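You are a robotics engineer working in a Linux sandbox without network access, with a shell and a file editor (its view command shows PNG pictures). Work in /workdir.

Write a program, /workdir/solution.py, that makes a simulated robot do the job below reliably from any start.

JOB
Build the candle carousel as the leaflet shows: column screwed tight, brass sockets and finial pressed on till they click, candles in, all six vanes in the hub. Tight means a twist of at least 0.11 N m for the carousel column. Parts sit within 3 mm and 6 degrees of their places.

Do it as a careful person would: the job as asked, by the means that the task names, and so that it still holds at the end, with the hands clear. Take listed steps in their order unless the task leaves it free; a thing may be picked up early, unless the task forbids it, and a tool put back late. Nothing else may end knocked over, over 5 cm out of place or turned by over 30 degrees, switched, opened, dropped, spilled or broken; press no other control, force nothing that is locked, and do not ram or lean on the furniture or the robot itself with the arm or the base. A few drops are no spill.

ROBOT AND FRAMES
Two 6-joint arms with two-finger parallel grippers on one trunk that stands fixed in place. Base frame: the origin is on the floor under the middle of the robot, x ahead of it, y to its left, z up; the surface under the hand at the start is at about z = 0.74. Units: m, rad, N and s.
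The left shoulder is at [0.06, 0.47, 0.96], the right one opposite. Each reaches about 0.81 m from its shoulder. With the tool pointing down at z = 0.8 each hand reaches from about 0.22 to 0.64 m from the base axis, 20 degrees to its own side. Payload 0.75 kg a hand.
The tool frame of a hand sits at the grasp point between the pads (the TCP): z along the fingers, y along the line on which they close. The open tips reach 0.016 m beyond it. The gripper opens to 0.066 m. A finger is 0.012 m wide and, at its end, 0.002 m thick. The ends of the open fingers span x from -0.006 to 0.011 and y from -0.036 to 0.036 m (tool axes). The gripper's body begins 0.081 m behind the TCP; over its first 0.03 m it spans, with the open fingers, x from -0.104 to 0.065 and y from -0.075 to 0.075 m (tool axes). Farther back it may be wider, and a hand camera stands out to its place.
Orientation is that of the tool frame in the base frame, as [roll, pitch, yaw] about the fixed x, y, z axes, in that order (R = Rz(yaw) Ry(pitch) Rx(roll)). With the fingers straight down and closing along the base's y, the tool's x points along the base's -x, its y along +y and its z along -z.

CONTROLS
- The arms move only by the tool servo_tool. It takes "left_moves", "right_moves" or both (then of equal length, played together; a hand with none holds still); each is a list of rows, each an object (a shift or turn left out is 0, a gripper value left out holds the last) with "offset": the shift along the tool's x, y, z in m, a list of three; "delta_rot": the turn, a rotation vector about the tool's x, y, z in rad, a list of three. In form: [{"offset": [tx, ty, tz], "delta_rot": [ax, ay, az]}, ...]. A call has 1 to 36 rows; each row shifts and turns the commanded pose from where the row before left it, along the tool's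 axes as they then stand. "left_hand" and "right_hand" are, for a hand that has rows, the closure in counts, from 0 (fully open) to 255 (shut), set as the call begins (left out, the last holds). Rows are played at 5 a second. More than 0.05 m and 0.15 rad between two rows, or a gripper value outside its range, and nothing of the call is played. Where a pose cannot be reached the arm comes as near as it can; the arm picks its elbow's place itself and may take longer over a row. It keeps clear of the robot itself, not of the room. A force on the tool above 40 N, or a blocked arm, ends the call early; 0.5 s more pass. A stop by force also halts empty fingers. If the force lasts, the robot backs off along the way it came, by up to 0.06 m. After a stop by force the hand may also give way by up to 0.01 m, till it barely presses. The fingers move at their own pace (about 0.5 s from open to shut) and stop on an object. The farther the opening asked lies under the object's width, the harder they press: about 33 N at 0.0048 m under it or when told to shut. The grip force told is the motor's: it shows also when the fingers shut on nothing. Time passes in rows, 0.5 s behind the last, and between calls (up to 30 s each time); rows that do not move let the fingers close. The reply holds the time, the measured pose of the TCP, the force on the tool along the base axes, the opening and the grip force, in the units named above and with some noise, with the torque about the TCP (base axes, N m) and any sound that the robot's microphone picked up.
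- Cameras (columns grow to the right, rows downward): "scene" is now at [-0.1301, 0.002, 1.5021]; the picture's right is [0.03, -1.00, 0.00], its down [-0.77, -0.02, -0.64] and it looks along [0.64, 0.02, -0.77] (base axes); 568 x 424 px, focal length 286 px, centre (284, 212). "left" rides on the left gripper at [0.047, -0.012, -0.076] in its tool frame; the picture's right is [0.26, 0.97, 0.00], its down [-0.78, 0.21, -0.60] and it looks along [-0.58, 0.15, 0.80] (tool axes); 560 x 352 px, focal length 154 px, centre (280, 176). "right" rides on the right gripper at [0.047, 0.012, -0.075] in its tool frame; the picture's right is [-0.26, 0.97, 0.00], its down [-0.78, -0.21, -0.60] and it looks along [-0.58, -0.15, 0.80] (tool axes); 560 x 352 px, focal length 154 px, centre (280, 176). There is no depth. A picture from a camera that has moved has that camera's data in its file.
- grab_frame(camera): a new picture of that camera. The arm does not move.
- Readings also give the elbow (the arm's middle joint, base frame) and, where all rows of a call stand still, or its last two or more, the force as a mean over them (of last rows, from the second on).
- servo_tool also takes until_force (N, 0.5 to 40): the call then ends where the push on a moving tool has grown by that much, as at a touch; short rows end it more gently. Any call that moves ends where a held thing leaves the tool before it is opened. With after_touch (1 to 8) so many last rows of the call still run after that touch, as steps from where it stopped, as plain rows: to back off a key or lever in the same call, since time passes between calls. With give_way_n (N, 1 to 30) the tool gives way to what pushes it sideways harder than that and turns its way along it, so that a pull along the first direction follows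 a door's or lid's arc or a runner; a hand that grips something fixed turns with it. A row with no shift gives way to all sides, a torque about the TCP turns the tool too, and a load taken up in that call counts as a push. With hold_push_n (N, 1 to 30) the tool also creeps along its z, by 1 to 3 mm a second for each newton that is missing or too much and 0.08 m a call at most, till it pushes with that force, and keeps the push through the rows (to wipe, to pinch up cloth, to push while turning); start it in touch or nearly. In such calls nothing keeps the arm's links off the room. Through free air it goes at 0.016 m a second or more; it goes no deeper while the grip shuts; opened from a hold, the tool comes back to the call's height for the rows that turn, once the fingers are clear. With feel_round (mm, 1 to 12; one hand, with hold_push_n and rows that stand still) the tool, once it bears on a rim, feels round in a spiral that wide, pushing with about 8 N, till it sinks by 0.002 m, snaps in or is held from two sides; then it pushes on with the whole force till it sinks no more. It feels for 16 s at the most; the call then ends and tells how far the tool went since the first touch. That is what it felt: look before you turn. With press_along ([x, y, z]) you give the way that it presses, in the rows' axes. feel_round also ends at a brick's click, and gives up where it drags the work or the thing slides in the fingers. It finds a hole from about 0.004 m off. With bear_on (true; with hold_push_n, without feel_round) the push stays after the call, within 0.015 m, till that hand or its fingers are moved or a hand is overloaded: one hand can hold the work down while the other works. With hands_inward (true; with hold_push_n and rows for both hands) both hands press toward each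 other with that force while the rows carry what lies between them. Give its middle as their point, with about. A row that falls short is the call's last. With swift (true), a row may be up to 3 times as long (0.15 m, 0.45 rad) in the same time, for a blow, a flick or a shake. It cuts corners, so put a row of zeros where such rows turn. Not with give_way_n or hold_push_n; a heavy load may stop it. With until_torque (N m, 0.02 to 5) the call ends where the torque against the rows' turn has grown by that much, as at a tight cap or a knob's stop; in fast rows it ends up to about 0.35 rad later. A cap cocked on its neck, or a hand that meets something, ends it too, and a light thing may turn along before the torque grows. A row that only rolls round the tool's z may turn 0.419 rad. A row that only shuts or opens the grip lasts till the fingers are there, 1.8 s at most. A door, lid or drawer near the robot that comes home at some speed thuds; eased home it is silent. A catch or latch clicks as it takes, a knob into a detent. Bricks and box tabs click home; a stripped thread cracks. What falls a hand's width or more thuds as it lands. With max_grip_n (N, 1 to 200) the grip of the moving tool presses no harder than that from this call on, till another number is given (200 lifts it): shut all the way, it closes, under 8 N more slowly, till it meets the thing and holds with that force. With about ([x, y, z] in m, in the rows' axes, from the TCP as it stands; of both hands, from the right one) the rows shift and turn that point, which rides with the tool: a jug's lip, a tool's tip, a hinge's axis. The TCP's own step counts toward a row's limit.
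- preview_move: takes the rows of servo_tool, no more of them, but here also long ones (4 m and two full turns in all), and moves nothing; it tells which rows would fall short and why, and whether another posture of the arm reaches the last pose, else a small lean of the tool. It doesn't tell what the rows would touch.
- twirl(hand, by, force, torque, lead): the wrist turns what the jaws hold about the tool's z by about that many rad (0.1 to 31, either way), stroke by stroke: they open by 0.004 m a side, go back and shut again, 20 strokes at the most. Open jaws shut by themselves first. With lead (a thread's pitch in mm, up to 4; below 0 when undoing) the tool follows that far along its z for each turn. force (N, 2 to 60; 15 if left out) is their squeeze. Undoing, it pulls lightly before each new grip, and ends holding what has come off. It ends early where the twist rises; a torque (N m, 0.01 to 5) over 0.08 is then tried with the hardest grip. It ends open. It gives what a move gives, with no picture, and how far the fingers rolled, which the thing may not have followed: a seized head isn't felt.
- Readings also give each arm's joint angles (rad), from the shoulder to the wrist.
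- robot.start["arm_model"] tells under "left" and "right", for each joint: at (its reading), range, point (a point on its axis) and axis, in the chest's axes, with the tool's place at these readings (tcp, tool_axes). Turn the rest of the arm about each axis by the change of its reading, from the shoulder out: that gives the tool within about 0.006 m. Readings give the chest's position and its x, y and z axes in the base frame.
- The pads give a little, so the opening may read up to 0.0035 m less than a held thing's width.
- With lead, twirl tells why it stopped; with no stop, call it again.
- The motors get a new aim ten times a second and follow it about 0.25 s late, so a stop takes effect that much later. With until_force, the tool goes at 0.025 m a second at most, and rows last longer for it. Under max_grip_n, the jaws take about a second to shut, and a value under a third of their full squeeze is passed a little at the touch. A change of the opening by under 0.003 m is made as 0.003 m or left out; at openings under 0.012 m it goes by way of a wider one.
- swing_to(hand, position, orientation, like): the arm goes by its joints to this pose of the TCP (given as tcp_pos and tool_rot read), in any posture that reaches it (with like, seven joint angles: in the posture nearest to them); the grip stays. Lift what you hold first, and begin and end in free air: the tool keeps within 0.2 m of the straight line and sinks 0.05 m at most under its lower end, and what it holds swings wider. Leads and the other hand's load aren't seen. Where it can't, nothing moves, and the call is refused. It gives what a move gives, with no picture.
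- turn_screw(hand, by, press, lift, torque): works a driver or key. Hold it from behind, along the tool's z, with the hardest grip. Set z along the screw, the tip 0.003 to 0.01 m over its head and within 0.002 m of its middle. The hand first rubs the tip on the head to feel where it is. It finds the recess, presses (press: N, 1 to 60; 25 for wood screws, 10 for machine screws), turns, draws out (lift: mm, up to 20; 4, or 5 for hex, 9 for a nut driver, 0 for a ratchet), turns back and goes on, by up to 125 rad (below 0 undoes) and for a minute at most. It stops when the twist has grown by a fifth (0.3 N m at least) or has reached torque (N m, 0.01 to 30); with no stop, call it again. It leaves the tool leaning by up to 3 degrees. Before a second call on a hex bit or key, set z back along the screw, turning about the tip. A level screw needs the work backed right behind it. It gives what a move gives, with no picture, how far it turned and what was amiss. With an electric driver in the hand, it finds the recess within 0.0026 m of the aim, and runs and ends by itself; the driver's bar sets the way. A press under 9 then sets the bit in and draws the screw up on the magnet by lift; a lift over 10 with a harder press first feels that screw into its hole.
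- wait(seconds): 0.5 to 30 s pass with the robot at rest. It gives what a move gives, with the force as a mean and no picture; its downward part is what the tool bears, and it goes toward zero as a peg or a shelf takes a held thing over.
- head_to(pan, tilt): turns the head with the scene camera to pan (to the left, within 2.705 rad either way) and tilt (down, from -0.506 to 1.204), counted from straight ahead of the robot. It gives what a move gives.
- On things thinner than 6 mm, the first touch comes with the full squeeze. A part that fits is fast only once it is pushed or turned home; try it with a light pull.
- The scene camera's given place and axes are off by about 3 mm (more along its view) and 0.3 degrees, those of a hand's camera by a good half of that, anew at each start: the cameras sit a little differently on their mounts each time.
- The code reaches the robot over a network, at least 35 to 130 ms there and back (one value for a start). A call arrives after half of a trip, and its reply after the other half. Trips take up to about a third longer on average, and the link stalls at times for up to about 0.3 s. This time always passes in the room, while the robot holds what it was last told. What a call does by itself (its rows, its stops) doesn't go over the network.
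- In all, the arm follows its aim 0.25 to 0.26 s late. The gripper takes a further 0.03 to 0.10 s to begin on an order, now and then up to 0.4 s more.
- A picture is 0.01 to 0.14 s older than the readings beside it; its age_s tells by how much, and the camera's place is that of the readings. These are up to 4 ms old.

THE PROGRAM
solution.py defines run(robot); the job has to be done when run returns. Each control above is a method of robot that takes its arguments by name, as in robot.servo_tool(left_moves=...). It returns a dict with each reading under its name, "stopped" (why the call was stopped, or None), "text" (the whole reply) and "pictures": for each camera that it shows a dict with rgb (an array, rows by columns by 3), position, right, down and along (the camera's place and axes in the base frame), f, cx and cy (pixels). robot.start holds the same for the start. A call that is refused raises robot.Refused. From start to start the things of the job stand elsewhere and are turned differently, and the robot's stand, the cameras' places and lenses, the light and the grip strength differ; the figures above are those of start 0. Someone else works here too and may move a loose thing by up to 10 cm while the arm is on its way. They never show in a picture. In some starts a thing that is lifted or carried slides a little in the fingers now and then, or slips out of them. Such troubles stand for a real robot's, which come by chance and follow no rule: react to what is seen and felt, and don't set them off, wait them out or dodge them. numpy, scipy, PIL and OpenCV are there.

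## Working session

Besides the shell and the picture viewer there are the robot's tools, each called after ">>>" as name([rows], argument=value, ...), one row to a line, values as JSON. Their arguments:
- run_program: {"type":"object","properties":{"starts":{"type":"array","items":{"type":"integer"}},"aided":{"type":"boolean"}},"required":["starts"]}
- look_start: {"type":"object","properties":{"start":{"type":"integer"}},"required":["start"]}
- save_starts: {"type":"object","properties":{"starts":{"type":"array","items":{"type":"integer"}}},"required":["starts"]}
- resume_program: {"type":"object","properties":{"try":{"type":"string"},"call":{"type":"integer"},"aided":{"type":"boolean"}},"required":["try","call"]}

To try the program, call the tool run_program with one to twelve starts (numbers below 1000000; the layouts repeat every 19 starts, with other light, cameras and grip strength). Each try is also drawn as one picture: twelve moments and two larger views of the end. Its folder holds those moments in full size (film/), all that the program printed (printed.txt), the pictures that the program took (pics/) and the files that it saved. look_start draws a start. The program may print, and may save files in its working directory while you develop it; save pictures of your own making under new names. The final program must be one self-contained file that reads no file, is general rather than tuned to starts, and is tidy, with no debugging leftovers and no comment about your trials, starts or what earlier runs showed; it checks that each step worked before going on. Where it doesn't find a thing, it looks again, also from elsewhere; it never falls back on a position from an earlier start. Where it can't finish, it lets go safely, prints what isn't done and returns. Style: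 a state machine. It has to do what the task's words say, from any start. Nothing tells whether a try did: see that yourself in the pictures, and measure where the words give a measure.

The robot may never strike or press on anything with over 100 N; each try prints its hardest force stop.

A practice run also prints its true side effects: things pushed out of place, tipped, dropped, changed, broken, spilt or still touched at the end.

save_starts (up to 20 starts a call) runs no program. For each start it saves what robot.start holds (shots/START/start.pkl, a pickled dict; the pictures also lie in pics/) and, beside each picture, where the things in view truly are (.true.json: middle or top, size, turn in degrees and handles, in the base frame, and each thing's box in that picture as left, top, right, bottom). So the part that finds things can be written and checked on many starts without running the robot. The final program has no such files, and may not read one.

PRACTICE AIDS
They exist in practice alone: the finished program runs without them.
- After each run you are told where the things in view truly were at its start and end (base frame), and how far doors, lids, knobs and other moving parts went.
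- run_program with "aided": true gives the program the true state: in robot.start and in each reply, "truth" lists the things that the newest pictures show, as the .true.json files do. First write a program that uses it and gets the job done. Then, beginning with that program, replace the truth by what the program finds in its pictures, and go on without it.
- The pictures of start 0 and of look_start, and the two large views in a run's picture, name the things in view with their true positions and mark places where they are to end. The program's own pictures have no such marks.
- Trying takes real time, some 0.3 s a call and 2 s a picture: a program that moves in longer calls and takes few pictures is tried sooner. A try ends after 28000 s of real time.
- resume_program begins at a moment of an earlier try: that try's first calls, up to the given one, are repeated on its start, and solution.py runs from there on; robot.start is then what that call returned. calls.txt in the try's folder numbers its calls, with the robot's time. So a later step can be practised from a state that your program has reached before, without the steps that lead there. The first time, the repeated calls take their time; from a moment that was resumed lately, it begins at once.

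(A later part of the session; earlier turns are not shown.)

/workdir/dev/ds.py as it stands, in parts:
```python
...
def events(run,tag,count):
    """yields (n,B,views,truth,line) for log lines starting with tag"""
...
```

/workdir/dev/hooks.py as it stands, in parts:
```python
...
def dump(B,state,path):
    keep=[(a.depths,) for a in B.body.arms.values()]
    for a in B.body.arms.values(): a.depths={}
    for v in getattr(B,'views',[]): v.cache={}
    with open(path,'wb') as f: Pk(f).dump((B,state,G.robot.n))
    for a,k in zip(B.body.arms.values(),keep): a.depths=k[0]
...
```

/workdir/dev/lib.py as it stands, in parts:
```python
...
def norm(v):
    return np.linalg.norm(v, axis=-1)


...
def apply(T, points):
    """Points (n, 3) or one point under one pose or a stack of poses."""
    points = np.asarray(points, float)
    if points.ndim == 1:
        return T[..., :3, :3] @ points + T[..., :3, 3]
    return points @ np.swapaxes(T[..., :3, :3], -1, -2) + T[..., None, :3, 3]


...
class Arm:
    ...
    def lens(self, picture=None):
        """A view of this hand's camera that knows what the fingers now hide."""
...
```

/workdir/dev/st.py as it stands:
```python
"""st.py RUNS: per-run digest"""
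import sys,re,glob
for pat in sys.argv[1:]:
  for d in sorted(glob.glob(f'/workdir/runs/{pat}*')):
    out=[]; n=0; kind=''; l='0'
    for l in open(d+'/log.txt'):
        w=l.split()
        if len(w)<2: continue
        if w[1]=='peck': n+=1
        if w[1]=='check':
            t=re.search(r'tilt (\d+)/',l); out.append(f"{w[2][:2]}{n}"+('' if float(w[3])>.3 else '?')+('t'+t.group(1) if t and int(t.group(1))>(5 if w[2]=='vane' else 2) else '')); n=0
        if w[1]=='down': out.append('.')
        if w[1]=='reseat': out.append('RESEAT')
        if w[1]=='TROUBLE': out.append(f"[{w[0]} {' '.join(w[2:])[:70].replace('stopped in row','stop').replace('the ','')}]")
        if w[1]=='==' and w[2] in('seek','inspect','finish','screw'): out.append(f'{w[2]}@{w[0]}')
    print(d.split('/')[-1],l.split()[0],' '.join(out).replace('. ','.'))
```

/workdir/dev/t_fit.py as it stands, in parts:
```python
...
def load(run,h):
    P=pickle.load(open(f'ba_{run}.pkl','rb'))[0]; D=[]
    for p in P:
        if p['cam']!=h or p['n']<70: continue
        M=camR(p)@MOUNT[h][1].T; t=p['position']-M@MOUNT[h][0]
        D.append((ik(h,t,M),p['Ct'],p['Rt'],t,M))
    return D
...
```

```bash
cd /workdir/dev; python3 st.py 038 | cut -c1-400; cat lg.sh; cat hooks.py
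```

```text
038_start19 1878 ......co1 screw@279 .so1 .so1 .so1 .seek@676 .so2? ca10 .ca3 .ca3 [1268 a pose is out of reach] .inspect@1282 ca5 hu1 va1 va1 RESEAT va0 va1 va2 va4 va2 RESEAT va0 .fi1 RESEAT fi0 inspect@1865 finish@1878
038_start21 1661 ....co1 screw@202 so1 so1 so1? .so1 ca1 ca1 ca1 ca1 hu4 .va1 .va1 va1 ......
038_start22 64 
038_start24 2075 ...co1 screw@178 so1 so1 .so1? .so1? ca1 ca1 ca1 ca1 hu12 .va1 ..va18 va2 .va1 .va1 .[1738 stop 12 (right hand): force on tool passed its limit] [1744 stop 9 (right hand): arm was blocked (hand on something ] .inspect@1760 seek@1773 seek@1823 seek@1873 seek@1924 seek@1974 seek@2024 finish@2074
038_start27 1891 inspect@72 ..co2 screw@193 .so1 .so1? .so1 .so1? .ca16 ..ca16 ca2 .ca1 hu1 va1 va1 va1 va4 va2 va1 .fi4 RESEAT fi0 inspect@1879 finish@1891
038_start29 1873 ....co1 screw@210 so1 so1 so1 .so1? ca1 ca1 ca1 ca1 hu2 .va3 va3 ..va1 ..va4 [1280 stop 11 (left hand): held thing left tool; comma] inspect@1284 seek@1296 ...seek@1611 seek@1623 .seek@1722 seek@1772 seek@1822 finish@1873
038_start32 1049 seek@65 seek@115 seek@166 ....co1 screw@359 screw@379 [513 stop 6 (left hand): held thing left tool; comman] inspect@517 seek@529 seek@551 seek@574 .so4 so7? seek@927 seek@950 seek@973 [1049 stop 5 (left hand): force on tool passed its limit a]
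038_start34 1827 ..co2 screw@182 .so1 .so1 .so1 .so1? [622 stop 5 (left hand): held thing left tool; comman] inspect@626 seek@638 ca3 .ca19 ca1 .ca1 hu2 va1 va1 seek@1362 va1 va2 va1 va3? va0 .[1645 there is no clear way] inspect@1648 fi2 RESEAT fi0 inspect@1724 seek@1736 seek@1759 [1782 no way to take a socket] inspect@1785 [1797 no way to take a candle] inspect@1800 [1812 no way to take a socket
038_start35 65 
#!/bin/bash
# lg.sh RUN from to [all]
if [ -z "$4" ]; then X='^[0-9]* \(pins\|stroke\|slide\|press\|close\|== \|sunk\|shut\|peck\)'; else X='^zzz'; fi
awk -v a=$2 -v b=$3 '$1>=a && $1<=b' /workdir/runs/$1/log.txt | grep -v "$X" | sed 's/ r\[[^]]*\]//; s/stopped in row/stop/; s/the commanded pose.*//' | uniq | cut -c1-150
"""dev hooks, injected into lib"""
import pickle, time, os, sys, io
import numpy as np, cv2
import lib
from lib import *
from sheet import sheet
exec(open('/workdir/dev/rec.py').read().replace("if extra: print(","if extra: log("))
class G: robot=None; f=None; t0=time.time(); quiet=False; stop=None; pics=True; echo=False; skip=()
def log(*a):
    if G.f is None: G.f=open('log.txt','a')
    line=f"{getattr(G.robot,'n',0)} "+' '.join(str(x) for x in a).replace('np.float64','').replace('  ',' ').replace('[ ','[')
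    G.f.write(line+'\n'); G.f.flush()
    if G.echo: print(line)
def change(A,B,shape):
    if not shape.order: B=alike(B,A,0)
    return f"d{mm(B[:3,3]-A[:3,3])} r{deg(rotvec(B@inv(A)))}"
def draw(view,items,scale=3,centre=None,size=60):
    c=view.project(apply(items[0][1],items[0][0].middle) if centre is None else centre)[0]
    M=np.array([[scale,0,scale*(size-c[0])],[0,scale,scale*(size-c[1])]],float)
    im=cv2.warpAffine(view.rgb,M,(int(2*size*scale),)*2,flags=cv2.INTER_CUBIC)
    for k,(sh,T) in list(enumerate(items))[::-1]:
        X,px,*_=seen_edges(sh,T,view,[],most=200)
        for p in px@M[:,:2].T+M[:,2]: cv2.circle(im,tuple(np.rint(p*16).astype(int)),8,[(0,255,255),(255,0,255),(0,255,0),(80,80,255)][k%4],-1,cv2.LINE_AA,4)
    return im
def note(tag,views,items):
    if not G.pics or not views: return
    os.makedirs('n',exist_ok=True); ims=[]
    for v in views[:4]:
        sh,T=items[0]; c=apply(T,sh.middle); size=float(np.clip(1.25*sh.radius*v.f/max(norm(c-v.eye),.03),40,170)); ims.append(draw(v,items,150/size,c,size))
    sheet(ims,4 if len(ims)>3 else len(ims),f"n/{G.robot.n:04d}_{tag}.jpg")
def describe(B):
    if not B.leg: return 'NONE'
    if B.leg.rough: L=B.leg; W=B.part.T@L.grip; return f"ROUGH {L.hand} {L.cost:.1f} @{mm(apply(inv(B.bench.mat.T),B.part.middle)[:2])} open {mm(L.opening)} lean {deg(angle_between(W[:3,2],-EZ))} y {L.grip[:3,1].round(2)}"
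    steps,poses,costs=B.planner.steps; g=B.planner.grips[B.part.kind]; o=[]
    for p,k,c,s in steps:
        W=poses[p]@g.poses[c,s]
        o.append(f"{'LR'[k]}{deg(angle_between(W[:3,2],-EZ)):.0f}"+('' if p==1 else f"@{mm(apply(inv(B.bench.mat.T),poses[p][:3,3])[:2]).round().astype(int)}t{deg(angle_between(poses[p][:3,2],EZ)):.0f}")+f"({costs[p,k,c,s]:.1f})")
    return f"{B.leg.cost:.1f} w{mm(B.leg.width)} "+' '.join(o)
class Pk(pickle.Pickler):
    def persistent_id(s,o):
        if isinstance(o,Shape): return ('shape',[k for k,v in SHAPES.items() if v is o][0])
        if o is G.robot and o is not None: return ('robot',)
        if isinstance(o,Gripper): return ('gripper',)
        if isinstance(o,Planner): return ('planner',)
def dump(B,state,path):
    keep=[(a.depths,) for a in B.body.arms.values()]
    for a in B.body.arms.values(): a.depths={}
    for v in getattr(B,'views',[]): v.cache={}
    with open(path,'wb') as f: Pk(f).dump((B,state,G.robot.n))
    for a,k in zip(B.body.arms.values(),keep): a.depths=k[0]
def restore(path,robot):
    g=Gripper()
    class Un(pickle.Unpickler):
        def persistent_load(s,i): return SHAPES[i[1]] if i[0]=='shape' else {'robot':robot,'gripper':g,'planner':None}[i[0]]
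    B,state,n=Un(open(path,'rb')).load(); [a.__dict__.setdefault('pace',1.0) for a in B.body.arms.values()]; B.planner=Planner(B.body.rig,g,B.rng); B.bench.__dict__.setdefault('begun',set()); B.__dict__.setdefault('doubt',False)
    if robot is not None: robot.n=n
    G.robot=robot
    return B,state
def checkpoint(B,state):
    name=state.__name__; log('==',name,B.part.kind if B.part else '',f'{time.time()-G.t0:.0f}s')
    if name in('choose','mount','screw','inspect','recover') and G.pics: os.makedirs('s',exist_ok=True); dump(B,name,f's/{G.robot.n:04d}_{name}.pkl')
    if name=='choose' and B.sited and int(os.getcwd().split('start')[-1].split('/')[0] if 'start' in os.getcwd() else -1) in G.skip:
        be=B.bench; be.parts=[p for p in be.parts if p.kind not in('socket','candle')]
    if G.stop and G.stop(B,name): raise Stop()
class Stop(Exception): pass
def truth(thing):
    L=[t for t in getattr(G.robot,'truth',None) or [] if thing.kind in t['name'].split()[-1]]
    if not L: return ''
    t=min(L,key=lambda t:norm(np.array(t['centre'])-thing.middle))
    return f"TRUE d{mm(np.array(t['centre'])-thing.middle)} tilt {t['tilt']}/{deg(angle_between(thing.T[:3,2],EZ)):.0f}"+(f" yaw {t['yaw']:.0f}/{deg(np.arctan2(thing.T[1,0],thing.T[0,0])):.0f}" if thing.shape.order else '')
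for k in ('truth','log','note','change','describe','checkpoint','mm','deg'): setattr(lib,k,globals()[k])
def start(robot,path=None,stop=None):
    G.robot=robot=Recorder(robot,1 if path else 0); G.stop=stop
    try:
        if path: B,state=restore('/workdir/runs/'+path,robot); B.run(getattr(B,state))
        else: Builder(robot).run()
    except Stop: print('stopped at',robot.n)
    print('calls',robot.n,f'{time.time()-G.t0:.0f}s cpu {time.process_time():.0f}s')
```

```bash
cd /workdir/dev; ./lg.sh 038_start27 300 800 all | grep -v '== \|plan\|close\|refit\|shut' | cut -c1-140 | head -150
```

```text
304 stroke 4 103.0 22.6 [0.6 0.1] [0.02 0.05 0.04 0.05 0.07 0.04 0.05 0.04 0.02]
329 stroke 5 99.6 22.0 [2.3 0.1] [0.02 0.2 0.15 0.2 0.18 0.17 0.2 0.25 0.29]
344 mat 0.57 631 d[0.2 0.3 0. ]
344 align socket 0.17 338 -14.5
344 audit socket False 0.14 271 d[-0. -1.  0.4] TRUE d[46. -123.4 -17.3] tilt 0/0
344 audit socket False 0.11 363 d[-1. -1.6 -0.2] TRUE d[133.3 -131.6 -17.3] tilt 0/0
344 audit socket False 0.12 403 d[-1.7 2.6 0.3] TRUE d[125.1 -218.9 -17.3] tilt 0/0
344 audit socket False 0.16 331 d[2.1 1.2 -0.2] TRUE d[37.8 -210.7 -17.3] tilt 0/0
344 audit column True 0.63 433 d[-0.3 -0. -0.1] TRUE d[3.6 2.9 2. ] tilt 0/0
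362 held 0.68 74 d[0.3 0. 0.5] w 18.6 TRUE d[5.1 3.9 2.3] tilt 1/1
364 held 0.67 74 d[-0.1 0.  0.5] w 18.6 TRUE d[2.5 3.6 2.2] tilt 1/1
367 down [-0.5 2.6 -0.3]
385 held 0.67 76 d[0.1 0. -0.1] w 18.6 TRUE d[3.6 2.9 1.8] tilt 1/1
391 held 0.64 75 d[-0.4 0.  0.2] w 18.6 TRUE d[4.6 2.7 2.5] tilt 2/0
391 built foot 0.8 143 d[-0.4 0.  0.6] TRUE d[3.9 2.8 0.7] tilt 0/0 yaw 85/-5
391 audit socket False 0.07 316 d[0.4 -1.9 -0.3] TRUE d[7.1 -52.7 31.1] tilt 2/0
398 peck [0. 0.] [-1.8 1.4 5.4] tool [2.1 0.8 0.1]
400 press 5 [-2.9 1.3 5.9] [-4.7  3.03 4.05] 19.4 2.9 
401 press 10 [-3.  1.4 4. ] [-6.94 5.28 12.64] 19.4 3.1 
402   [402 servo_tool t=702.8] heard: snap
402 press 15 [-0.7 0.4 0.8] [-4.55 3.66 16.45] 19.6 3.0 snap
403 press 20 [0.  0.2 -0.1] [-2.81 2.23 21.18] 19.6 2.9 snap
411 built foot 0.8 99 d[2.5 -1.2 0.4] TRUE d[3.8 2.5 0.9] tilt 0/0 yaw 86/-4
411 check socket 0.77 217 d[-0.2 -0.4 -0.8] snap TRUE d[3.1 2.3 0.3] tilt 0/0
428 held 0.49 69 d[-0.4 -0.  0.1] w 18.4 TRUE d[4.7 3.7 3.2] tilt 1/0
430 held 0.63 70 d[0.1 0. -0.4] w 18.4 TRUE d[4.3 2.5 1.3] tilt 1/0
436 down [-0.3 -2.6 0.2]
456 held 0.49 80 d[-0.2 -0.  0.2] w 18.2 TRUE d[4.3 2. -1. ] tilt 1/0
462 held 0.64 80 d[0.3 0. 1.9] w 18.2 TRUE d[3.8 2.8 0.1] tilt 1/1
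462 built foot 0.66 135 d[0.4 0.1 0.1] TRUE d[3.4 2.3 1.2] tilt 0/0 yaw 86/-4
462 audit socket False 0.06 308 d[1.2 0.5 -0.1] TRUE d[-9.7 58. 23.6] tilt 1/0
468 peck [0. 0.] [0.5 -0.3 6. ] tool [0.1 -0.5 0. ]
470 press 5 [-0.5 0.6 12.1] [0.96 -0.54 5.64] 18.8 1.1 
471 press 10 [-0.3 3.6 6.2] [3.72 -1.64 5.3 ] 19.0 1.2 
472 press 15 [-0.3 2.9 4. ] [0.15 1.26 15.04] 19.0 1.1 
473 press 20 [-0.4 2.  2.8] [-1.02 2.09 19.87] 19.0 1.1 
474   [474 servo_tool t=820.4] heard: snap
474 press 24 [-0.4 1.9 0.4] [-1.23 2.66 22.42] 19.0 1.1 snap
482 built foot 0.6 97 d[-0.1 -1.4 -0.1] TRUE d[3.7 2.9 1.4] tilt 0/0 yaw 86/-11
482 check socket 0.21 234 d[-0.5 -0.1 0.5] snap TRUE d[-0.5 7.8 1.8] tilt 1/0
499 held 0.6 77 d[0.3 0. -0.2] w 18.6 TRUE d[52.9 -89.7 -33.2] tilt 0/1
501 held 0.63 77 d[-0.1 0. -0.1] w 18.6 TRUE d[23.6 77.2 -4. ] tilt 0/0
505 down [1.1 -0.6 -0.3]
527 held 0.73 78 d[-0.  0.  0.4] w 18.4 TRUE d[25.7 73.3 2.7] tilt 0/1
533 held 0.62 77 d[-0.3 0.  0.2] w 18.4 TRUE d[147.6 -17.9 -30.2] tilt 0/0
533 built foot 0.67 138 d[-0.4 0.  0.5] TRUE d[4. 2.8 0.8] tilt 0/0 yaw 86/-5
533 audit socket False 0.09 327 d[-1.5 -2.  0.2] TRUE d[91.3 -4.  0.2] tilt 0/0
545 peck [0. 0.] [-0.4 0.7 3.7] tool [0.6 -0.6 0. ]
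547 press 5 [0.4 -0.3 8.8] [0.71 -0.93 6.66] 18.8 1.7 
548 press 10 [0.7 1.8 5.7] [1.91 -1.22 6.97] 18.8 2.0 
549 press 15 [0.8 1.4 4.1] [2.29 -2.18 14.12] 18.8 1.9 
550 press 20 [0.6 1.6 3.1] [3.52 -2.32 17.92] 18.8 1.9 
551   [551 servo_tool t=936.8] heard: snap
551 press 24 [0.2 0.8 0.5] [3.84 -2.4 19.35] 18.8 1.9 snap
552 press 28 [-0.2 0.2 -0.2] [3.61 -1.13 24. ] 18.8 1.9 snap
560 built foot 0.66 86 d[0.2 -0.7 0.7] TRUE d[3.6 2.5 0.6] tilt 0/0 yaw 85/-5
560 check socket 0.72 217 d[-0.1 0.3 -1. ] snap TRUE d[90.8 -4.3 -0. ] tilt 0/0
578 held 0.63 77 d[-0.4 -0.  0.6] w 18.4 TRUE d[3.6 3. 2.5] tilt 1/1
580 held 0.58 81 d[0.9 0. -0.4] w 18.4 TRUE d[3.8 4. 1.4] tilt 1/0
585 down [0.5 -1.4 0.2]
604 held 0.6 79 d[0.1 -0. -0.2] w 18.4 TRUE d[4.2 2.4 1.9] tilt 0/1
610 held 0.56 78 d[-0.8 0.  0.1] w 18.4 TRUE d[3.2 2.6 1.7] tilt 1/1
610 built foot 0.73 130 d[0.3 0. 0.1] TRUE d[3.2 2.5 1.2] tilt 0/0 yaw 85/-5
610 audit socket False 0.05 318 d[-0.3 1.5 -0.1] TRUE d[-3. 64.8 31.6] tilt 1/0
628 peck [0. 0.] [-0.6 0.2 4.9] tool [-0.6 -0.1 -0. ]
630 press 5 [-0.1 0.1 10.2] [-0.02 -0.78 5.19] 18.8 1.3 
631 press 10 [-0.9 0.2 8.8] [1.5 -2.39 7.03] 18.8 1.2 
632 press 15 [-3.  0.3 5.3] [1.88 -2.87 10.65] 18.8 0.6 
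633 press 20 [-2.6 0.6 3.3] [-0.76 -1.74 17.21] 18.8 0.8 
634   [634 servo_tool t=1059.8] heard: snap
634 press 24 [-1.4 0.5 0.4] [-1.01 -1.51 18.57] 18.8 0.7 snap
635 press 28 [-1.2 0.6 0.1] [-2.83 -0.12 24.73] 18.8 0.7 snap
643 built foot 0.77 88 d[2. -0.1 0.2] TRUE d[3.3 2.7 1.1] tilt 0/0 yaw 85/-0
643 check socket 0.24 239 d[-0.4 0.4 0. ] snap TRUE d[7. 5.7 1.5] tilt 0/0
666 held 0.81 83 d[-2.3 -0.2 2. ] w 11.8 TRUE d[3.4 2.6 1.4] tilt 0/3
672 held 0.78 82 d[0. -0.  0.5] w 11.8 TRUE d[3.1 2.8 3.1] tilt 5/1
672 built socket 0.58 305 d[-4.2 -4.9 -0.2] TRUE d[3.8 3.6 0.9] tilt 0/0
672 audit candle False 0.1 152 d[-0.  0.4 -0. ] TRUE d[39.8 -46.4 -9.4] tilt 5/0
686 peck [0. 0.] [0.  0.7 13. ] tool [-0.5 0.3 0.4]
688 held 0.74 84 d[0.1 0.1 -0.1] w 11.8 TRUE d[3.5 3.9 2.3] tilt 5/0
697 peck [-0.2 -0.8] [-0.4 -1.1 13.1] tool [0.9 -0. -0.8]
699 held 0.72 85 d[0.3 0. -0.3] w 11.8 TRUE d[3.2 3. 2. ] tilt 6/1
713 peck [0.8 0. ] [0.9 1.5 12.6] tool [-1.3 -0.3 1.1]
715 held 0.68 85 d[0.9 -0. -0.7] w 11.8 TRUE d[3.9 3.6 2.9] tilt 8/1
727 peck [0.8 -0.5] [0.5 -1.3 12.7] tool [0.8 -1. -0.7]
729 held 0.69 85 d[1.3 -0.2 -2. ] w 11.8 TRUE d[3.7 3.1 2. ] tilt 8/5
736 held 0.54 84 d[0.1 -0.1 0.1] w 11.8 TRUE d[2.9 3.1 2.5] tilt 5/1
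736 built socket 0.54 297 d[0.1 -0.4 -0.1] TRUE d[3.7 4. 1.8] tilt 0/0
736 audit candle False 0.15 138 d[-0.3 -1.1 0.3] TRUE d[-55.3  9.  21.5] tilt 5/0
749 peck [0. 0.] [-0.5 -0.1 13.5] tool [0.2 0.4 -0.2]
751 held 0.7 86 d[0.3 0. -0.1] w 11.8 TRUE d[3.2 2.7 2.4] tilt 4/1
766 peck [0.5 0.8] [0.  0.7 13.5] tool [-0.5 0.2 0.5]
768 held 0.67 83 d[0.5 0.1 0.2] w 11.8 TRUE d[2.7 3.2 2.5] tilt 4/0
780 peck [0. -1.2] [0.9 -0.7 13.4] tool [0.3 -1.1 -0.3]
782 held 0.69 85 d[0.2 0.1 0.2] w 11.8 TRUE d[3.2 2.5 2.2] tilt 5/1
797 peck [-0.5 -1.5] [-0.6 -1.5 13.2] tool [1.1 0.2 -1.1]
799 held 0.65 85 d[0.1 0.1 0.2] w 11.8 TRUE d[3.6 3.1 2. ] tilt 5/0
```

```bash
cd /workdir/dev; cat v.py; cat ds.py; cat t_held.py; cat m3_shape.py
```

```text
import sys,cv2,glob,numpy as np
run=sys.argv[1]; rows=[]
for a in sys.argv[2:]:
    for f in sorted(glob.glob(f'/workdir/runs/{run}/n/{int(a):04d}_*.jpg')):
        im=cv2.imread(f)
        for k in range(im.shape[1]//299):
            t=cv2.resize(im[:,k*(im.shape[1]//(im.shape[1]//299)):][:,:300],(300,300)); cv2.rectangle(t,(0,0),(130,20),(0,0,0),-1); cv2.putText(t,f.split('/')[-1][:-4],(2,15),0,.5,(0,255,255),1); rows.append(t)
rows+=[rows[0]*0]*(-len(rows)%4); cv2.imwrite('/workdir/v/a.png',np.vstack([np.hstack(rows[i:i+4]) for i in range(0,len(rows),4)]))
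"""datasets of recorded views"""
from hooks import *
import glob
G.pics=False; G.f=open('/dev/null','w')
class Stub:
    def __init__(s,r): s.r=r
    def grab_frame(s,camera): return s.r
def events(run,tag,count):
    """yields (n,B,views,truth,line) for log lines starting with tag"""
    L={}
    for l in open(f'/workdir/runs/{run}/log.txt'):
        if l.split(' ',1)[-1].startswith(tag): L.setdefault(int(l.split()[0]),l.strip())
    ck=sorted(glob.glob(f'/workdir/runs/{run}/s/*.pkl')); ns=[int(os.path.basename(c)[:4]) for c in ck]
    f=open(f'/workdir/runs/{run}/calls.pkl','rb'); i=-1; pics=[]; last=None
    while L and i<max(L):
        try: n,k,r=pickle.load(f)
        except Exception: break
        i+=1
        if not isinstance(r,dict): continue
        if 'left_tcp_pos' in r: last=r
        if n=='grab_frame': pics=pics[-13:]+[(k['camera'],r,last)]
        if i in L:
            js=[j for j in range(len(ns)) if ns[j]<i or (tag=='held' and ns[j]==i and 'mount' in ck[j])]
            B,st=restore(ck[js[-1]],None); views=[]; B.state=st
            for cam,r,rep in pics[-count:]:
                p=r['pictures'][cam]
                if p['rgb'].ndim<3: p['rgb']=cv2.imdecode(p['rgb'],cv2.IMREAD_COLOR)
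                arm=B.body.arms[cam]; arm.note(rep); arm.robot=Stub(r)
                if rep[cam+'_grip_force']<3: arm.load=None
                views.append(arm.look()); arm.robot=None
            tr={}
            for _,r,rep in pics[-count:]:
                for t in (r.get('truth') or rep['truth']): tr[(t['name'],tuple(np.round(np.array(t['centre'])/.004)))]=t
            yield i,B,views,list(tr.values()),L[i]
from ds import *
D=pickle.load(open('/tmp/held.pkl','rb'))
for s,n,kind,held,lens,T,t in D:
    if not t: continue
    shape=SHAPES[kind]
    a=refine(shape,held,[lens],reach=(4,3,2,1.5,1.2),spread=(0.001,0.0001,0.001,0.003,0.02,0.003))
    b=find_held(shape,held,lens,-T[2,:3]); pad=apply(inv(held),Gripper.TIP)
    d=lambda x:f"{x.score:.2f} d{mm(t['centre']-apply(T@x.T,shape.middle)).round()} t{deg(angle_between((T@x.T)[:3,2],EZ)):.0f}"
    if b.score>a.score+.01 or a.score<.42: print(s,n,kind[:2],'true',t['tilt'],d(a),*(['|',d(b),mm(apply(b.T,pad)-Gripper.TIP)[::2],deg(rotvec(b.T@inv(held))[1])] if b.score>a.score+.01 else []))

# ------------------------------------------------------------------ shapes

def ring(radius, z, count=32, centre=(0.0, 0.0), phase=0.0):
    a = phase + 2 * np.pi * np.arange(count) / count
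    return np.c_[centre[0] + radius * np.cos(a), centre[1] + radius * np.sin(a), np.full(count, float(z))]


def lathe(*profile, **options):
    """Corners of a convex turned piece, from (radius, z) pairs."""
    return np.vstack([ring(r, z, **options) for r, z in profile])


def box(xs, ys, zs):
    return np.array(list(itertools.product(xs, ys, zs)), float)


def planes_of(corners):
    equations = ConvexHull(corners).equations
    return equations[np.unique(equations.round(5) + 0.0, axis=0, return_index=True)[1]]


def ray_spans(planes, eye, rays):
    """Where the rays eye + t * ray enter and leave a convex piece."""
    room = -(planes[:, :3] @ eye + planes[:, 3])
    rate = rays @ planes[:, :3].T
    t = room / np.where(abs(rate) < 1e-12, 1e-12, rate)
    return np.where(rate < -1e-12, t, -np.inf).max(-1), np.where(rate >= -1e-12, t, np.inf).min(-1)


class Field:
    """Signed distance to a set of convex pieces (m), tabulated out to a reach."""

    def __init__(self, pieces, step, reach):
        corners = np.vstack(pieces)
        self.low, self.step = corners.min(0) - reach, step
        solid = np.zeros(np.ceil((np.ptp(corners, axis=0) + 2 * reach) / step).astype(int) + 1, bool)
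        for piece in pieces:
            block = tuple(slice(int(a), int(b) + 2) for a, b in zip(*(np.array([piece.min(0), piece.max(0)]) - self.low) / step))
            cells = np.moveaxis(np.mgrid[block], 0, -1) * step + self.low
            inside = np.ones(cells.shape[:-1], bool)
            for plane in planes_of(piece):
                inside &= cells @ plane[:3] + plane[3] < 0.45 * step
            solid[block] |= inside
        table = ndimage.distance_transform_edt(~solid) - np.maximum(ndimage.distance_transform_edt(solid) - 1, 0)
        self.table = np.minimum(table * step, reach).astype(np.float32)

    def __call__(self, points):
        index = [np.clip(((points[..., k] - self.low[k]) / self.step + 0.5).astype(np.int32), 0, n - 1)
                 for k, n in enumerate(self.table.shape)]
        return self.table[tuple(index)]


def skin(pieces, spacing):
    """Points spread over the surfaces of convex pieces."""
    points = []
    for piece in pieces:
        for a, b, c in piece[ConvexHull(piece).simplices]:
            n = int(max(norm(b - a), norm(c - a), norm(c - b)) / spacing * 1.5) + 1
            i, j = np.nonzero(np.add.outer(np.arange(n + 1), np.arange(n + 1)) <= n)
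            points.append(a + np.outer(i / n, b - a) + np.outer(j / n, c - a))
    points = np.vstack(list(pieces) + points)
    return points[np.unique(np.rint(points / spacing), axis=0, return_index=True)[1]]


class Shape:
    """Convex pieces (material, corners in mm) and the rims of holes, sampled along their edges.
    It looks the same at `order` turns about its z axis; at every turn if that is 0."""

    def __init__(self, pieces, rims=(), spacing=1.5, order=0):
        self.order = order
        self.pieces = [np.asarray(corners) / 1000 for _, corners in pieces]
        self.materials = [material for material, _ in pieces]
        self.planes = [planes_of(p) for p in self.pieces]
        self.corners = np.vstack(self.pieces)
        self.middle = (self.corners.min(0) + self.corners.max(0)) / 2
        self.radius = norm(self.corners - self.middle).max()
        edges = []
        for k, piece in enumerate(self.pieces):
            hull = ConvexHull(piece)
            for i, j in zip(*np.nonzero(hull.neighbors > np.arange(len(hull.neighbors))[:, None])):
                n1, n2 = hull.equations[i, :3], hull.equations[hull.neighbors[i, j], :3]
                if n1 @ n2 < 0.99995:
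                    edges.append((*piece[np.delete(hull.simplices[i], j)], n1, n2, k))
        for loop, normal in rims:
            loop = np.asarray(loop) / 1000
            edges += [(a, b, normal, normal, -1) for a, b in zip(loop, np.roll(loop, -1, 0))]
        rows, due = [], 0.5
        for a, b, n1, n2, k in edges:
            due += norm(b - a) * 1000 / spacing
            count, due = int(due), due % 1
            rows += [(*(a + (b - a) * (i + 0.5) / count), *unit(b - a), *n1, *n2, k) for i in range(count)]
        rows = np.array(rows)
        self.points, self.tangents, self.n1, self.n2 = np.split(rows[:, :12], 4, axis=1)
        self.owner = rows[:, 12].astype(int)
        self.crease = (np.sum(self.n1 * self.n2, 1) < 0.8) | (self.owner < 0)
        self.margin = 0.002 * spacing
        self.skin = skin(self.pieces, self.margin)

    def probes(self):
        """Points just inside and just outside the edges, their materials and their signed weights."""
        out, names = unit(self.n1 + self.n2), np.array(self.materials)[self.owner]
        outside = self.points + 1.3 * self.margin * out
        fit = (self.owner >= 0) & names.astype(bool) & (self.depth_outside(outside) > 0.6 * self.margin)
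        groups = [np.flatnonzero(fit & (names == name)) for name in sorted(set(names[fit]))]
        shares, count = np.sqrt([len(group) for group in groups]), 70 if self.radius < 0.1 else 300
        keep = np.concatenate([np.random.default_rng(0).choice(group, int(count * share / shares.sum()))
                               for group, share in zip(groups, shares)])
        return (np.vstack([(self.points - 0.7 * self.margin * out)[keep], outside[keep]]), np.tile(names[keep], 2),
                np.repeat([1, -1], len(keep)) / len(keep))

    def rests(self):
        """The directions (shape's frame) that can point down while it lies still on a level top."""
        planes, centre = planes_of(self.corners), np.argwhere(self.field.table <= 0).mean(0) * self.field.step + self.field.low
        feet = centre - planes[:, :3] * (planes @ np.r_[centre, 1])[:, None]
        return planes[(feet @ planes[:, :3].T + planes[:, 3]).max(1) < 1e-6, :3]

    def field(self):
        return Field(self.pieces, max(0.001, self.radius / 50), 0.03)

    def outline(self, eye):
        """Edge samples seen from the eye (shape's frame): indices, outward ways, outer or not."""
        sight = eye - self.points
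        front1, front2 = np.sum(self.n1 * sight, 1) > 0, np.sum(self.n2 * sight, 1) > 0
        index = np.flatnonzero((front1 != front2) | (self.crease & front1))
        outer = (front1 != front2)[index]
        out = unit(np.cross(self.tangents[index], sight[index]))
        out *= np.where(np.sum(out * (self.n1 + self.n2)[index], 1) < 0, -1, 1)[:, None]
        rays = self.points[index] + 1e-4 * out - eye
        slack = 4e-4 / norm(rays)
        seen = np.ones(len(index), bool)
        for k, planes in enumerate(self.planes):
            enter, leave = ray_spans(planes, eye, rays)
            hit = (enter < leave) & (leave > 0) & (self.owner[index] != k)
            seen &= ~(hit & (enter < 1 - slack))
            outer &= ~hit
        return index[seen], out[seen], outer[seen]

    def hides(self, T, eye, points):
        """Which base-frame points this shape at T hides from the eye."""
        back = inv(T)
        eye = apply(back, eye)
        rays = apply(back, points) - eye
        along = np.clip((rays @ (self.middle - eye)) / np.sum(rays * rays, -1), 0, 1)
        near = np.flatnonzero(norm(eye + rays * along[:, None] - self.middle) < self.radius)
        hidden = np.zeros(len(rays), bool)
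        for planes in self.planes if len(near) else ():
            enter, leave = ray_spans(planes, eye, rays[near])
            hidden[near] |= (enter < leave) & (leave > 0) & (enter < 1 - 6e-4 / norm(rays[near]))
        return hidden

    def depth_outside(self, points):
        """About how far points (shape's frame) lie outside it; below zero inside."""
        return np.min([(points @ p[:, :3].T + p[:, 3]).max(-1) for p in self.planes], 0)


# ------------------------------------------------------------ edge fitting

COLOUR_AXES = np.array([[0.3, 0.4, 0.3], [1.3, -1.3, 0.0], [0.6, 0.6, -1.2]], np.float32)


def smoothed(view, blur):
    if blur not in view.cache:
        view.cache[blur] = cv2.GaussianBlur(view.rgb.astype(np.float32) @ COLOUR_AXES.T, (0, 0), blur)
    return view.cache[blur]


def seen_edges(shape, T, view, others=(), most=160):
    """The shape's visible edge samples: places, pixels, pixel normals, weights and outer flags."""
    index, out, outer = shape.outline(apply(inv(T), view.eye))
    keep = np.unique(np.linspace(0, len(index) - 1, min(most, len(index))).astype(int))
    index, out, outer = index[keep], out[keep], outer[keep]
    X = apply(T, shape.points[index])
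    pixel, depth = view.project(X)
    along = view.project(X + 1e-4 * shape.tangents[index] @ T[:3, :3].T)[0] - pixel
    normal = unit(along[:, ::-1] * [1, -1])
    outward = view.project(X + 1e-4 * out @ T[:3, :3].T)[0] - pixel
    normal *= np.where(np.sum(normal * outward, 1) < 0, -1, 1)[:, None]
    good = view.sees(pixel, depth)
    for other, where in [*others, *view.hiders]:
        good &= ~other.hides(where, view.eye, X)
    weight = np.minimum(1, norm(along) * depth / (1e-4 * view.f)) * np.where(outer | (shape.owner[index] < 0), 1, 0.4)
    return X[good], pixel[good], normal[good], weight[good], outer[good]


def edge_strength(before, after):
    """Colour step between two samples, for the brightness there."""
    return norm(after - before) / (25 + 0.25 * (before[..., 0] + after[..., 0]))


def nearest_edges(view, pixel, normal, reach):
    """For each sample, the offset along its normal to the likeliest edge, and that edge's worth."""
    steps = np.arange(-np.ceil(2 * reach) - 3, np.ceil(2 * reach) + 3.5) / 2
    side = normal[:, None, ::-1] * [0.7, -0.7]
    line = pixel[:, None] + steps[:, None] * normal[:, None]
    image = smoothed(view, 0.6)
    profile = (sample(image, line + side) + sample(image, line - side)) / 2
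    slope = norm(profile[:, 3:] - profile[:, :-3])
    strength = edge_strength(profile[:, :-3], profile[:, 3:])[:, 1:-1]
    left, middle, right = slope[:, :-2], slope[:, 1:-1], slope[:, 2:]
    offset = steps[2:-3] + 0.25 + 0.25 * (left - right) / np.minimum(left - 2 * middle + right, -1e-6)
    worth = np.where((middle >= left) & (middle > right), strength ** 2 / (strength ** 2 + 0.22 ** 2), 0)
    best = np.arange(len(pixel)), (worth * np.exp(-(offset / reach) ** 2)).argmax(1)
    return np.clip(offset[best], -reach, reach), worth[best]


class Fit:
    """A pose with how well the pictures bear it out (0 to 1) and how much of it was seen."""

    def __init__(self, T, score, seen, information):
        self.T, self.score, self.seen, self.information = T, score, seen, information


def edge_terms(parts, centre, view, others, width):
    """Normal equations for shifting and turning (shape, pose) parts about a centre onto a view's
    edges, and how much of their outline matches out of how much."""
    H, b, match = np.zeros((6, 6)), np.zeros(6), np.zeros(2)
    for k, (shape, T) in enumerate(parts):
        X, pixel, normal, weight, _ = seen_edges(shape, T, view, list(others) + parts[:k] + parts[k + 1:])
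        if len(X) < 4:
            continue
        offset, worth = nearest_edges(view, pixel, normal, width)
        depth = (X - view.eye) @ view.T[:3, 2]
        slope = (pixel - view.centre) / view.f
        push = (np.c_[normal, -np.sum(normal * slope, 1)] * (view.f / depth)[:, None]) @ view.T[:3, :3].T
        J = np.c_[push, np.cross(X - centre, push)]
        weight = weight * min(1.0, np.ptp(pixel, axis=0).sum() * 2.0 / len(X))
        w = weight * worth / (1 + (offset / (0.45 * width)) ** 2) / (0.8 * width) ** 2
        H += (J.T * w) @ J
        b += J.T @ (w * offset)
        match += np.sum(weight * worth * np.exp(-(offset / 0.9) ** 2)), weight.sum()
    return H, b, match


def refine(shape, T, views, others=(), riders=(), reach=(4, 3, 2, 1.5, 1.2), spread=(0.01, 0.2)):
    """Pull a shape, with its riders (shape, place), onto the pictures' edges. It moves about its
    middle; `spread` (m and rad, one figure each or one for each base axis) holds it to the first guess."""
    first, stiffness = T, np.diag(np.repeat(spread, 6 // len(spread)) ** -2.0)
    for step, width in enumerate(tuple(reach) + (reach[-1],)):
        centre, parts = apply(T, shape.middle), [(shape, T)] + [(rider, T @ place) for rider, place in riders]
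        H, b, (hit, total) = map(sum, zip(*(edge_terms(parts, centre, view, others, width) for view in views)))
        if step == len(reach):
            return Fit(T, hit / (total + 1e-6), total, H)
        away = np.r_[centre - apply(first, shape.middle), rotvec(T @ inv(first))]
        move = np.linalg.solve(H + stiffness, b - stiffness @ away)
        T = shift(move[:3]) @ turned(T, move[3:], centre)


def polish(rig, views, bodies):
    """Calibrate further on the edges of level bodies: things that lie at a known height."""
    first, prior = rig.errors(), 0.15 * rig.information + np.diag(rig.SPREAD ** -2)
    stiffness = np.diag(np.array([0.05, 0.05, 0.0003, 0.0003, 0.0003, 0.2]) ** -2)
    heights = [body[0].T[2, 3] for body in bodies]
    for width in (10, 8, 6, 5, 4, 3, 2.5, 2, 1.5, 1.5, 1.2, 1.2):
        shifts, turns = rig.rates(views)
        H, b, terms = prior.copy(), prior @ (first - rig.errors()), []
        for body, height in zip(bodies, heights):
            T = body[0].T
            own, mixed = stiffness.copy(), np.zeros((6, len(first)))
            pull = stiffness @ np.r_[0, 0, height - T[2, 3], arc(T[:3, 2], EZ)]
            for view, d_eye, d_turn in zip(views, shifts, turns):
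                Hv, bv, _ = edge_terms([(thing.shape, thing.T) for thing in body], T[:3, 3], view, (), width)
                D = -np.c_[d_eye + np.cross(d_turn, T[:3, 3] - view.eye), d_turn].T
                own, mixed, pull = own + Hv, mixed + Hv @ D, pull + bv
                H, b = H + D.T @ Hv @ D, b + D.T @ bv
            terms.append(np.linalg.solve(own, np.c_[pull, mixed]))
            H, b = H - mixed.T @ terms[-1][:, 1:], b - mixed.T @ terms[-1][:, 0]
        change = np.linalg.solve(H, b)
        rig.adopt(rig.errors() + change, views)
        for body, term in zip(bodies, terms):
            move = term[:, 0] - term[:, 1:] @ change
            body[0].place = shift(move[:3]) @ turned(body[0].T, move[3:])
```

```bash
cd /workdir/dev; for r in 038_start27 038_start19 038_start34; do echo $r; awk '/== (grasp|mount) candle/{f=1} /== choose/{f=0} f' ../runs/$r/log.txt | grep 'held\|close\|shut\|grasp' | awk '/grasp/{n=0} n++<6' | cut -c1-130; done
```

```text
038_start27
651 == grasp candle 2133s
655 close 0.7 0.78 d[-0.1 0.1 0. ] r[0.1 0.1 0. ]
658 shut [-0.3 -0.5 0.3] width 12.0 13.0
666 held 0.81 83 d[-2.3 -0.2 2. ] r[0. -3.6 -0. ] w 11.8 TRUE d[3.4 2.6 1.4] tilt 0/3
672 held 0.78 82 d[0. -0.  0.5] r[-0. -0.4 0. ] w 11.8 TRUE d[3.1 2.8 3.1] tilt 5/1
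688 held 0.74 84 d[0.1 0.1 -0.1] r[-0.1 -0.2 0.1] w 11.8 TRUE d[3.5 3.9 2.3] tilt 5/0
920 == grasp candle 2714s
924 close 0.67 0.69 d[0.2 0. 0. ] r[0. -0.2 -0. ]
927 shut [-0.1 -0.1 0.5] width 12.0 13.0
935 held 0.78 86 d[-0.6 -0.1 0.9] r[0. -0.6 -0. ] w 12.0 TRUE d[3.8 3.4 1.3] tilt 1/0
941 held 0.67 84 d[-0.1 -0.1 0.5] r[0. -0.3 -0. ] w 12.0 TRUE d[3.7 2.2 1.5] tilt 2/0
956 held 0.7 83 d[-0.8 0.  0.6] r[-0. -0.7 0. ] w 12.0 TRUE d[3.8 2.2 1.4] tilt 0/0
982 == grasp candle 2868s
986 close 0.68 0.73 d[0. 0.2 0.2] r[0.2 -0.1 -0. ]
988 shut [0.3 -0.4 -1. ] width 12.0 13.0
994 held 0.77 66 d[-2.5 -0.  0.7] r[-0. -3.3 0. ] w 11.8 TRUE d[3.9 3.2 2.1] tilt 1/2
996 held 0.85 66 d[-0.4 -0.1 -0.1] r[0. -0.3 -0. ] w 11.8 TRUE d[3.1 2.8 1.9] tilt 2/0
1012 == grasp candle 2939s
1016 close 0.78 0.77 d[0.2 -0.  0.1] r[-0.1 -0.2 -0. ]
1019 shut [0.1 -0.7 -0.8] width 12.0 13.0
1027 held 0.79 74 d[0.4 0.1 0.5] r[0. -1. -0.] w 12.0 TRUE d[4.8 2.8 0.6] tilt 0/1
1033 held 0.81 73 d[-0.1 -0.1 0.3] r[0.1 0.2 -0. ] w 12.0 TRUE d[3.1 2.5 1.4] tilt 1/0
1044 held 0.83 74 d[0.1 -0.  0.3] r[0.  0.1 -0. ] w 11.8 TRUE d[3.8 3.7 1.8] tilt 1/1
1222 == grasp candle 3284s
1226 close 0.82 0.84 d[0.1 0. -0.1] r[-0. -0.1 -0. ]
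1231 shut [-0.9 0.6 -1.3] width 11.8 13.0
1237 held 0.8 61 d[0.2 0.1 -0.4] r[-0.1 -0.3 0. ] w 11.8 TRUE d[3.5 2.6 0.5] tilt 0/0
1243 held 0.81 61 d[-0.1 0.1 -0.2] r[-0. -0.2 0. ] w 11.8 TRUE d[3.9 3.3 -0.2] tilt 1/0
1270 == grasp candle 3359s
1274 close 0.68 0.67 d[0.1 0.3 -0.1] r[0.2 0. -0. ]
1277 shut [0.4 -0.1 0. ] width 11.8 13.0
1285 held 0.78 82 d[-2.3 -0.5 2.4] r[0.4 -3.1 -0.2] w 11.8 TRUE d[3.6 2.9 2.8] tilt 2/3
1291 held 0.69 84 d[-0.1 0. -0.3] r[-0.  0.3 0. ] w 11.8 TRUE d[2.4 2. 1.6] tilt 2/1
1310 held 0.68 82 d[0.7 0.2 1.5] r[-0.2 -0.8 0.1] w 11.8 TRUE d[3.7 3.2 1.1] tilt 2/0
1341 == grasp candle 3518s
1345 close 0.71 0.7 d[0.1 0.1 -0.2] r[0.2 -0.  0. ]
1347 shut [0.1 -0.3 0.6] width 11.8 13.0
1354 held 0.76 72 d[-0. -0.1 -0.8] r[0.  0.3 -0. ] w 11.8 TRUE d[4.1 3.8 3.4] tilt 1/1
1356 held 0.86 72 d[-0.5 -0.1 0. ] r[0.1 -0.5 -0. ] w 11.8 TRUE d[3.4 3.5 1.6] tilt 1/1
1371 == grasp candle 3576s
1375 close 0.8 0.81 d[0.2 -0.1 0. ] r[-0.1 -0.2 -0. ]
1377 shut [-0.2 0.4 -0.5] width 11.8 13.0
1385 held 0.78 74 d[0.6 0.1 0.3] r[-0.1 -0.5 0. ] w 11.8 TRUE d[4.7 3.1 1.4] tilt 1/1
1391 held 0.8 76 d[0.2 0.1 0.2] r[-0.1 -0.2 0. ] w 11.8 TRUE d[3.3 2.7 0.5] tilt 1/0
038_start19
814 == grasp candle 2389s
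818 close 0.73 0.75 d[0.1 -0. -0.1] r[0. -0. -0.]
822 shut [-0.4 0.9 0.5] width 12.0 13.0
828 held 0.78 79 d[-2.5 -0.4 1.5] r[0.2 -4.2 -0.1] w 11.8 TRUE d[-2.7 3.9 1.1] tilt 1/4
834 held 0.69 81 d[0.3 0. -0.1] r[-0.  0.3 0. ] w 11.8 TRUE d[-5.  3.9 1.3] tilt 3/1
852 held 0.7 81 d[-0.7 0. -0.1] r[-0.1 -0.5 0. ] w 11.8 TRUE d[-5.5 2.9 0.8] tilt 1/0
1019 == grasp candle 2837s
1023 close 0.75 0.8 d[0. -0. -0.1] r[0.1 -0.  0. ]
1027 shut [-0.5 -0.6 0.2] width 11.8 13.0
1032 held 0.81 81 d[-2.4 -0.2 0.8] r[0.1 -2.8 -0.1] w 11.8 TRUE d[-2.2 4.4 1.7] tilt 1/4
1034 held 0.81 83 d[-0.1 -0.1 0.3] r[0. -0.4 -0. ] w 11.8 TRUE d[-3.1 3.5 2. ] tilt 3/0
1049 == grasp candle 2901s
1053 close 0.71 0.69 d[0.1 -0.2 -0.2] r[-0.3 -0.2 -0. ]
1059 shut [-0.6 -1. -0.3] width 11.8 13.0
1067 held 0.82 80 d[-2.1 -0.  0.5] r[-0.1 -0.1 0. ] w 11.8 TRUE d[-3.1 5.2 2.6] tilt 1/0
1073 held 0.67 79 d[0.3 -0.1 -0.9] r[0.  0.5 -0. ] w 11.8 TRUE d[-4.7 4.  2.3] tilt 2/1
1090 held 0.73 80 d[0.8 -0. -0. ] r[-0.1 1.2 0. ] w 11.8 TRUE d[-5.3 3.9 2.5] tilt 1/1
1124 == grasp candle 3070s
1128 close 0.72 0.71 d[0.1 -0. -0.1] r[0. -0.1 -0. ]
1131 shut [-0.1 -0.5 -0.6] width 11.8 13.0
1139 held 0.75 50 d[-4.2 0.3 -1.9] r[-0.4 -3.7 0. ] w 11.8 TRUE d[-2.2 5.1 0.6] tilt 3/3
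1141 held 0.77 50 d[-0.4 -0.  0.1] r[-0. -0.3 0. ] w 11.8 TRUE d[-2.9 4.6 0.2] tilt 1/0
1158 == grasp candle 3152s
1162 close 0.73 0.79 d[0.1 -0.2 -0.2] r[-0.1 -0.2 -0. ]
1165 shut [-0.4 0.2 -0.7] width 11.8 13.0
1173 held 0.81 75 d[-0.4 -0.  0.6] r[-0. -0.2 0. ] w 11.8 TRUE d[-4.1 5.2 2.7] tilt 2/1
1179 held 0.77 74 d[0.1 -0.1 0.4] r[0.1 0.5 -0. ] w 11.8 TRUE d[-5.3 5.5 2. ] tilt 2/1
1196 held 0.79 71 d[-0.6 0.  0.6] r[-0.1 0.  0. ] w 11.8 TRUE d[-5.1 6.5 1.9] tilt 0/0
1244 == grasp candle 3326s
1248 close 0.77 0.79 d[-0.1 -0.1 -0.2] r[-0.1 0.2 0. ]
1254 shut [0.4 0.4 -0.1] width 11.8 13.0
1262 held 0.63 87 d[-0.1 -0.  0.2] r[-0. -0.4 0. ] w 11.8 TRUE d[-2.1 5.4 2.6] tilt 3/1
1268 held 0.78 85 d[-3.8 -0.3 2.3] r[0.2 -5.5 -0.2] w 11.8 TRUE d[-5.2 3.6 0.9] tilt 4/5
1274 held 0.8 87 d[0.1 -0.1 -0.1] r[0.1 0.4 -0.1] w 11.8 TRUE d[-2.1 3.1 1.1] tilt 2/1
1302 == grasp candle 3439s
1306 close 0.72 0.68 d[0.1 -0.3 -0.3] r[-0.4 -0.2 -0. ]
1313 shut [-0.4 -0.9 2.1] width 11.8 13.0
1321 held 0.81 79 d[-2.3 -0.  0.9] r[-0. -0.7 0. ] w 11.8 TRUE d[-2.8 5.5 2.5] tilt 1/1
1327 held 0.87 78 d[0.  0. -0.2] r[-0.1 0.6 0. ] w 11.8 TRUE d[-6.5 3.9 1.3] tilt 1/1
1337 held 0.83 79 d[0.6 0. -0.3] r[-0.  0.6 0. ] w 11.8 TRUE d[-6.3 3.7 1.8] tilt 1/1
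038_start34
606 == grasp candle 1994s
610 close 0.58 0.64 d[-0.1 -0.1 0.1] r[-0.2 0. -0. ]
613 shut [0.7 -0.2 -0. ] width 11.9 13.0
621 held 0.49 82 d[-0.3 0.  1.4] r[-0. -0.1 0. ] w 11.8 TRUE d[2. 1. 1.4] tilt 4/2
622   [622 servo_tool t=1000.6] stopped in row 5 (left hand): the held thing left the tool; the commanded pose is now the measured
622 TROUBLE stopped in row 5 (left hand): the held thing left the tool; the commanded pose is now the measured one
664 == grasp candle 2133s
668 close 0.44 0.42 d[0.1 -0.1 -0.2] r[-0.1 -0.1 -0. ]
672 shut [-1.1 -0.5 -1. ] width 11.8 13.0
680 held 0.68 78 d[-6.  0.  0.9] r[-0.1 -3.6 0. ] w 11.8 TRUE d[1.5 0.8 1.5] tilt 3/2
686 held 0.64 76 d[-0.2 -0. -0.5] r[0.  0.3 -0. ] w 11.8 TRUE d[2.9 0. 1.9] tilt 0/0
694 held 0.69 78 d[0.3 -0. -0.1] r[0.  0.3 -0. ] w 11.8 TRUE d[3.6 0.5 2.1] tilt 1/1
743 == grasp candle 2291s
747 close 0.63 0.63 d[-0.1 0.3 0.3] r[0.4 0.2 -0. ]
749 shut [-1.1 0.1 -0.7] width 11.9 13.0
757 held 0.81 89 d[-2. -0.7 -2.6] r[0.2 0.2 -0.2] w 11.8 TRUE d[0.5 -3.  1.8] tilt 2/1
763 held 0.69 88 d[0. -0.  0.4] r[-0. -0.4 0. ] w 11.8 TRUE d[0.1 -2.6 1.3] tilt 1/0
776 held 0.63 91 d[0.3 0.1 0.1] r[-0.1 -0.4 0.1] w 11.8 TRUE d[0.7 -2.8 1. ] tilt 0/0
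978 == grasp candle 2810s
982 close 0.64 0.63 d[0.3 -0. -0.3] r[-0.1 -0.3 0. ]
984 shut [-0.4 -0.4 -0.8] width 11.8 13.0
992 held 0.72 75 d[-0.7 -0.  0.8] r[0.1 -1.1 -0. ] w 11.8 TRUE d[1.7 -1.5 0.2] tilt 1/1
998 held 0.63 77 d[0.6 -0. -0.5] r[0. 0. -0.] w 11.8 TRUE d[1.6 -1.2 0.3] tilt 2/0
1008 held 0.64 78 d[0.2 0. -0.2] r[0.  0.1 -0. ] w 11.8 TRUE d[2.1 -0.6 0.1] tilt 2/0
1054 == grasp candle 2973s
1058 close 0.47 0.45 d[0.1 -0.3 -0.3] r[-0.1 -0.1 -0. ]
1063 shut [0.6 0.4 -0.8] width 11.9 13.0
1071 held 0.64 82 d[-2.2 0.  1.3] r[-0. -1.5 0. ] w 11.9 TRUE d[0.6 0.6 1.9] tilt 2/1
1077 held 0.66 81 d[-0.3 0.1 0.3] r[-0.1 -0.4 0. ] w 11.9 TRUE d[0.9 0.9 1.8] tilt 2/1
1120 == grasp candle 3125s
1124 close 0.55 0.59 d[-0. 0. 0.] r[0. -0. -0.]
1126 shut [-0.1 -0.5 0.3] width 11.8 13.0
1134 held 0.69 69 d[-1.2 -0.  1. ] r[0. -1.2 -0. ] w 11.8 TRUE d[0.1 0.6 2.1] tilt 3/0
1136 held 0.8 63 d[-3.6 -0.5 0.4] r[0.4 -3.7 -0.1] w 11.8 TRUE d[-0.1 -0.6 1.3] tilt 2/3
1152 == grasp candle 3204s
1156 close 0.64 0.65 d[0.5 0.3 -0. ] r[0.2 -0.4 0. ]
1158 shut [-0.4 0.3 0.2] width 11.9 13.0
1166 held 0.76 62 d[-0.1 0. -2.1] r[0.1 -0.5 -0. ] w 11.9 TRUE d[1.8 -1.5 -0.1] tilt 1/0
1172 held 0.71 61 d[-0.4 -0.  0. ] r[0. -0.2 -0. ] w 11.9 TRUE d[0.9 -1.6 0.6] tilt 2/0
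```

```bash
cd /workdir/dev; cat > t_c1.py <<'E'
from ds import *
D=[]
for run in ['038_start27','038_start19','038_start34','038_start21','038_start24','038_start29']:
    for n,B,views,tr,line in events(run,'held',1):
        if B.state=='mount' and B.arm.load and B.part.kind=='candle':
            arm=B.arm; lens=copy.copy(views[0]); lens.T,lens.hiders=arm.seat,[]; lens.cache={}
            c=[t for t in tr if 'candle' in t['name'].split()[-1]]
            t=min(c,key=lambda t:norm(t['centre']-apply(arm.T@arm.load[1],SHAPES['candle'].middle)))
            D.append((run,n,inv(B.leg.grip),arm.load[1],lens,arm.T,t))
pickle.dump(D,open('/tmp/cand.pkl','wb')); print(len(D)); print(D[0][-1])
E
time python3 t_c1.py
```

```text
142
{'name': 'chime candle', 'centre': [0.395, -0.188, 0.816], 'size': [0.013, 0.013, 0.079], 'yaw': -91.0, 'tilt': 0, 'foot_top_z': [0.777, 0.856]}
real	4m49.564s
user	4m34.602s
sys	0m10.708s
```

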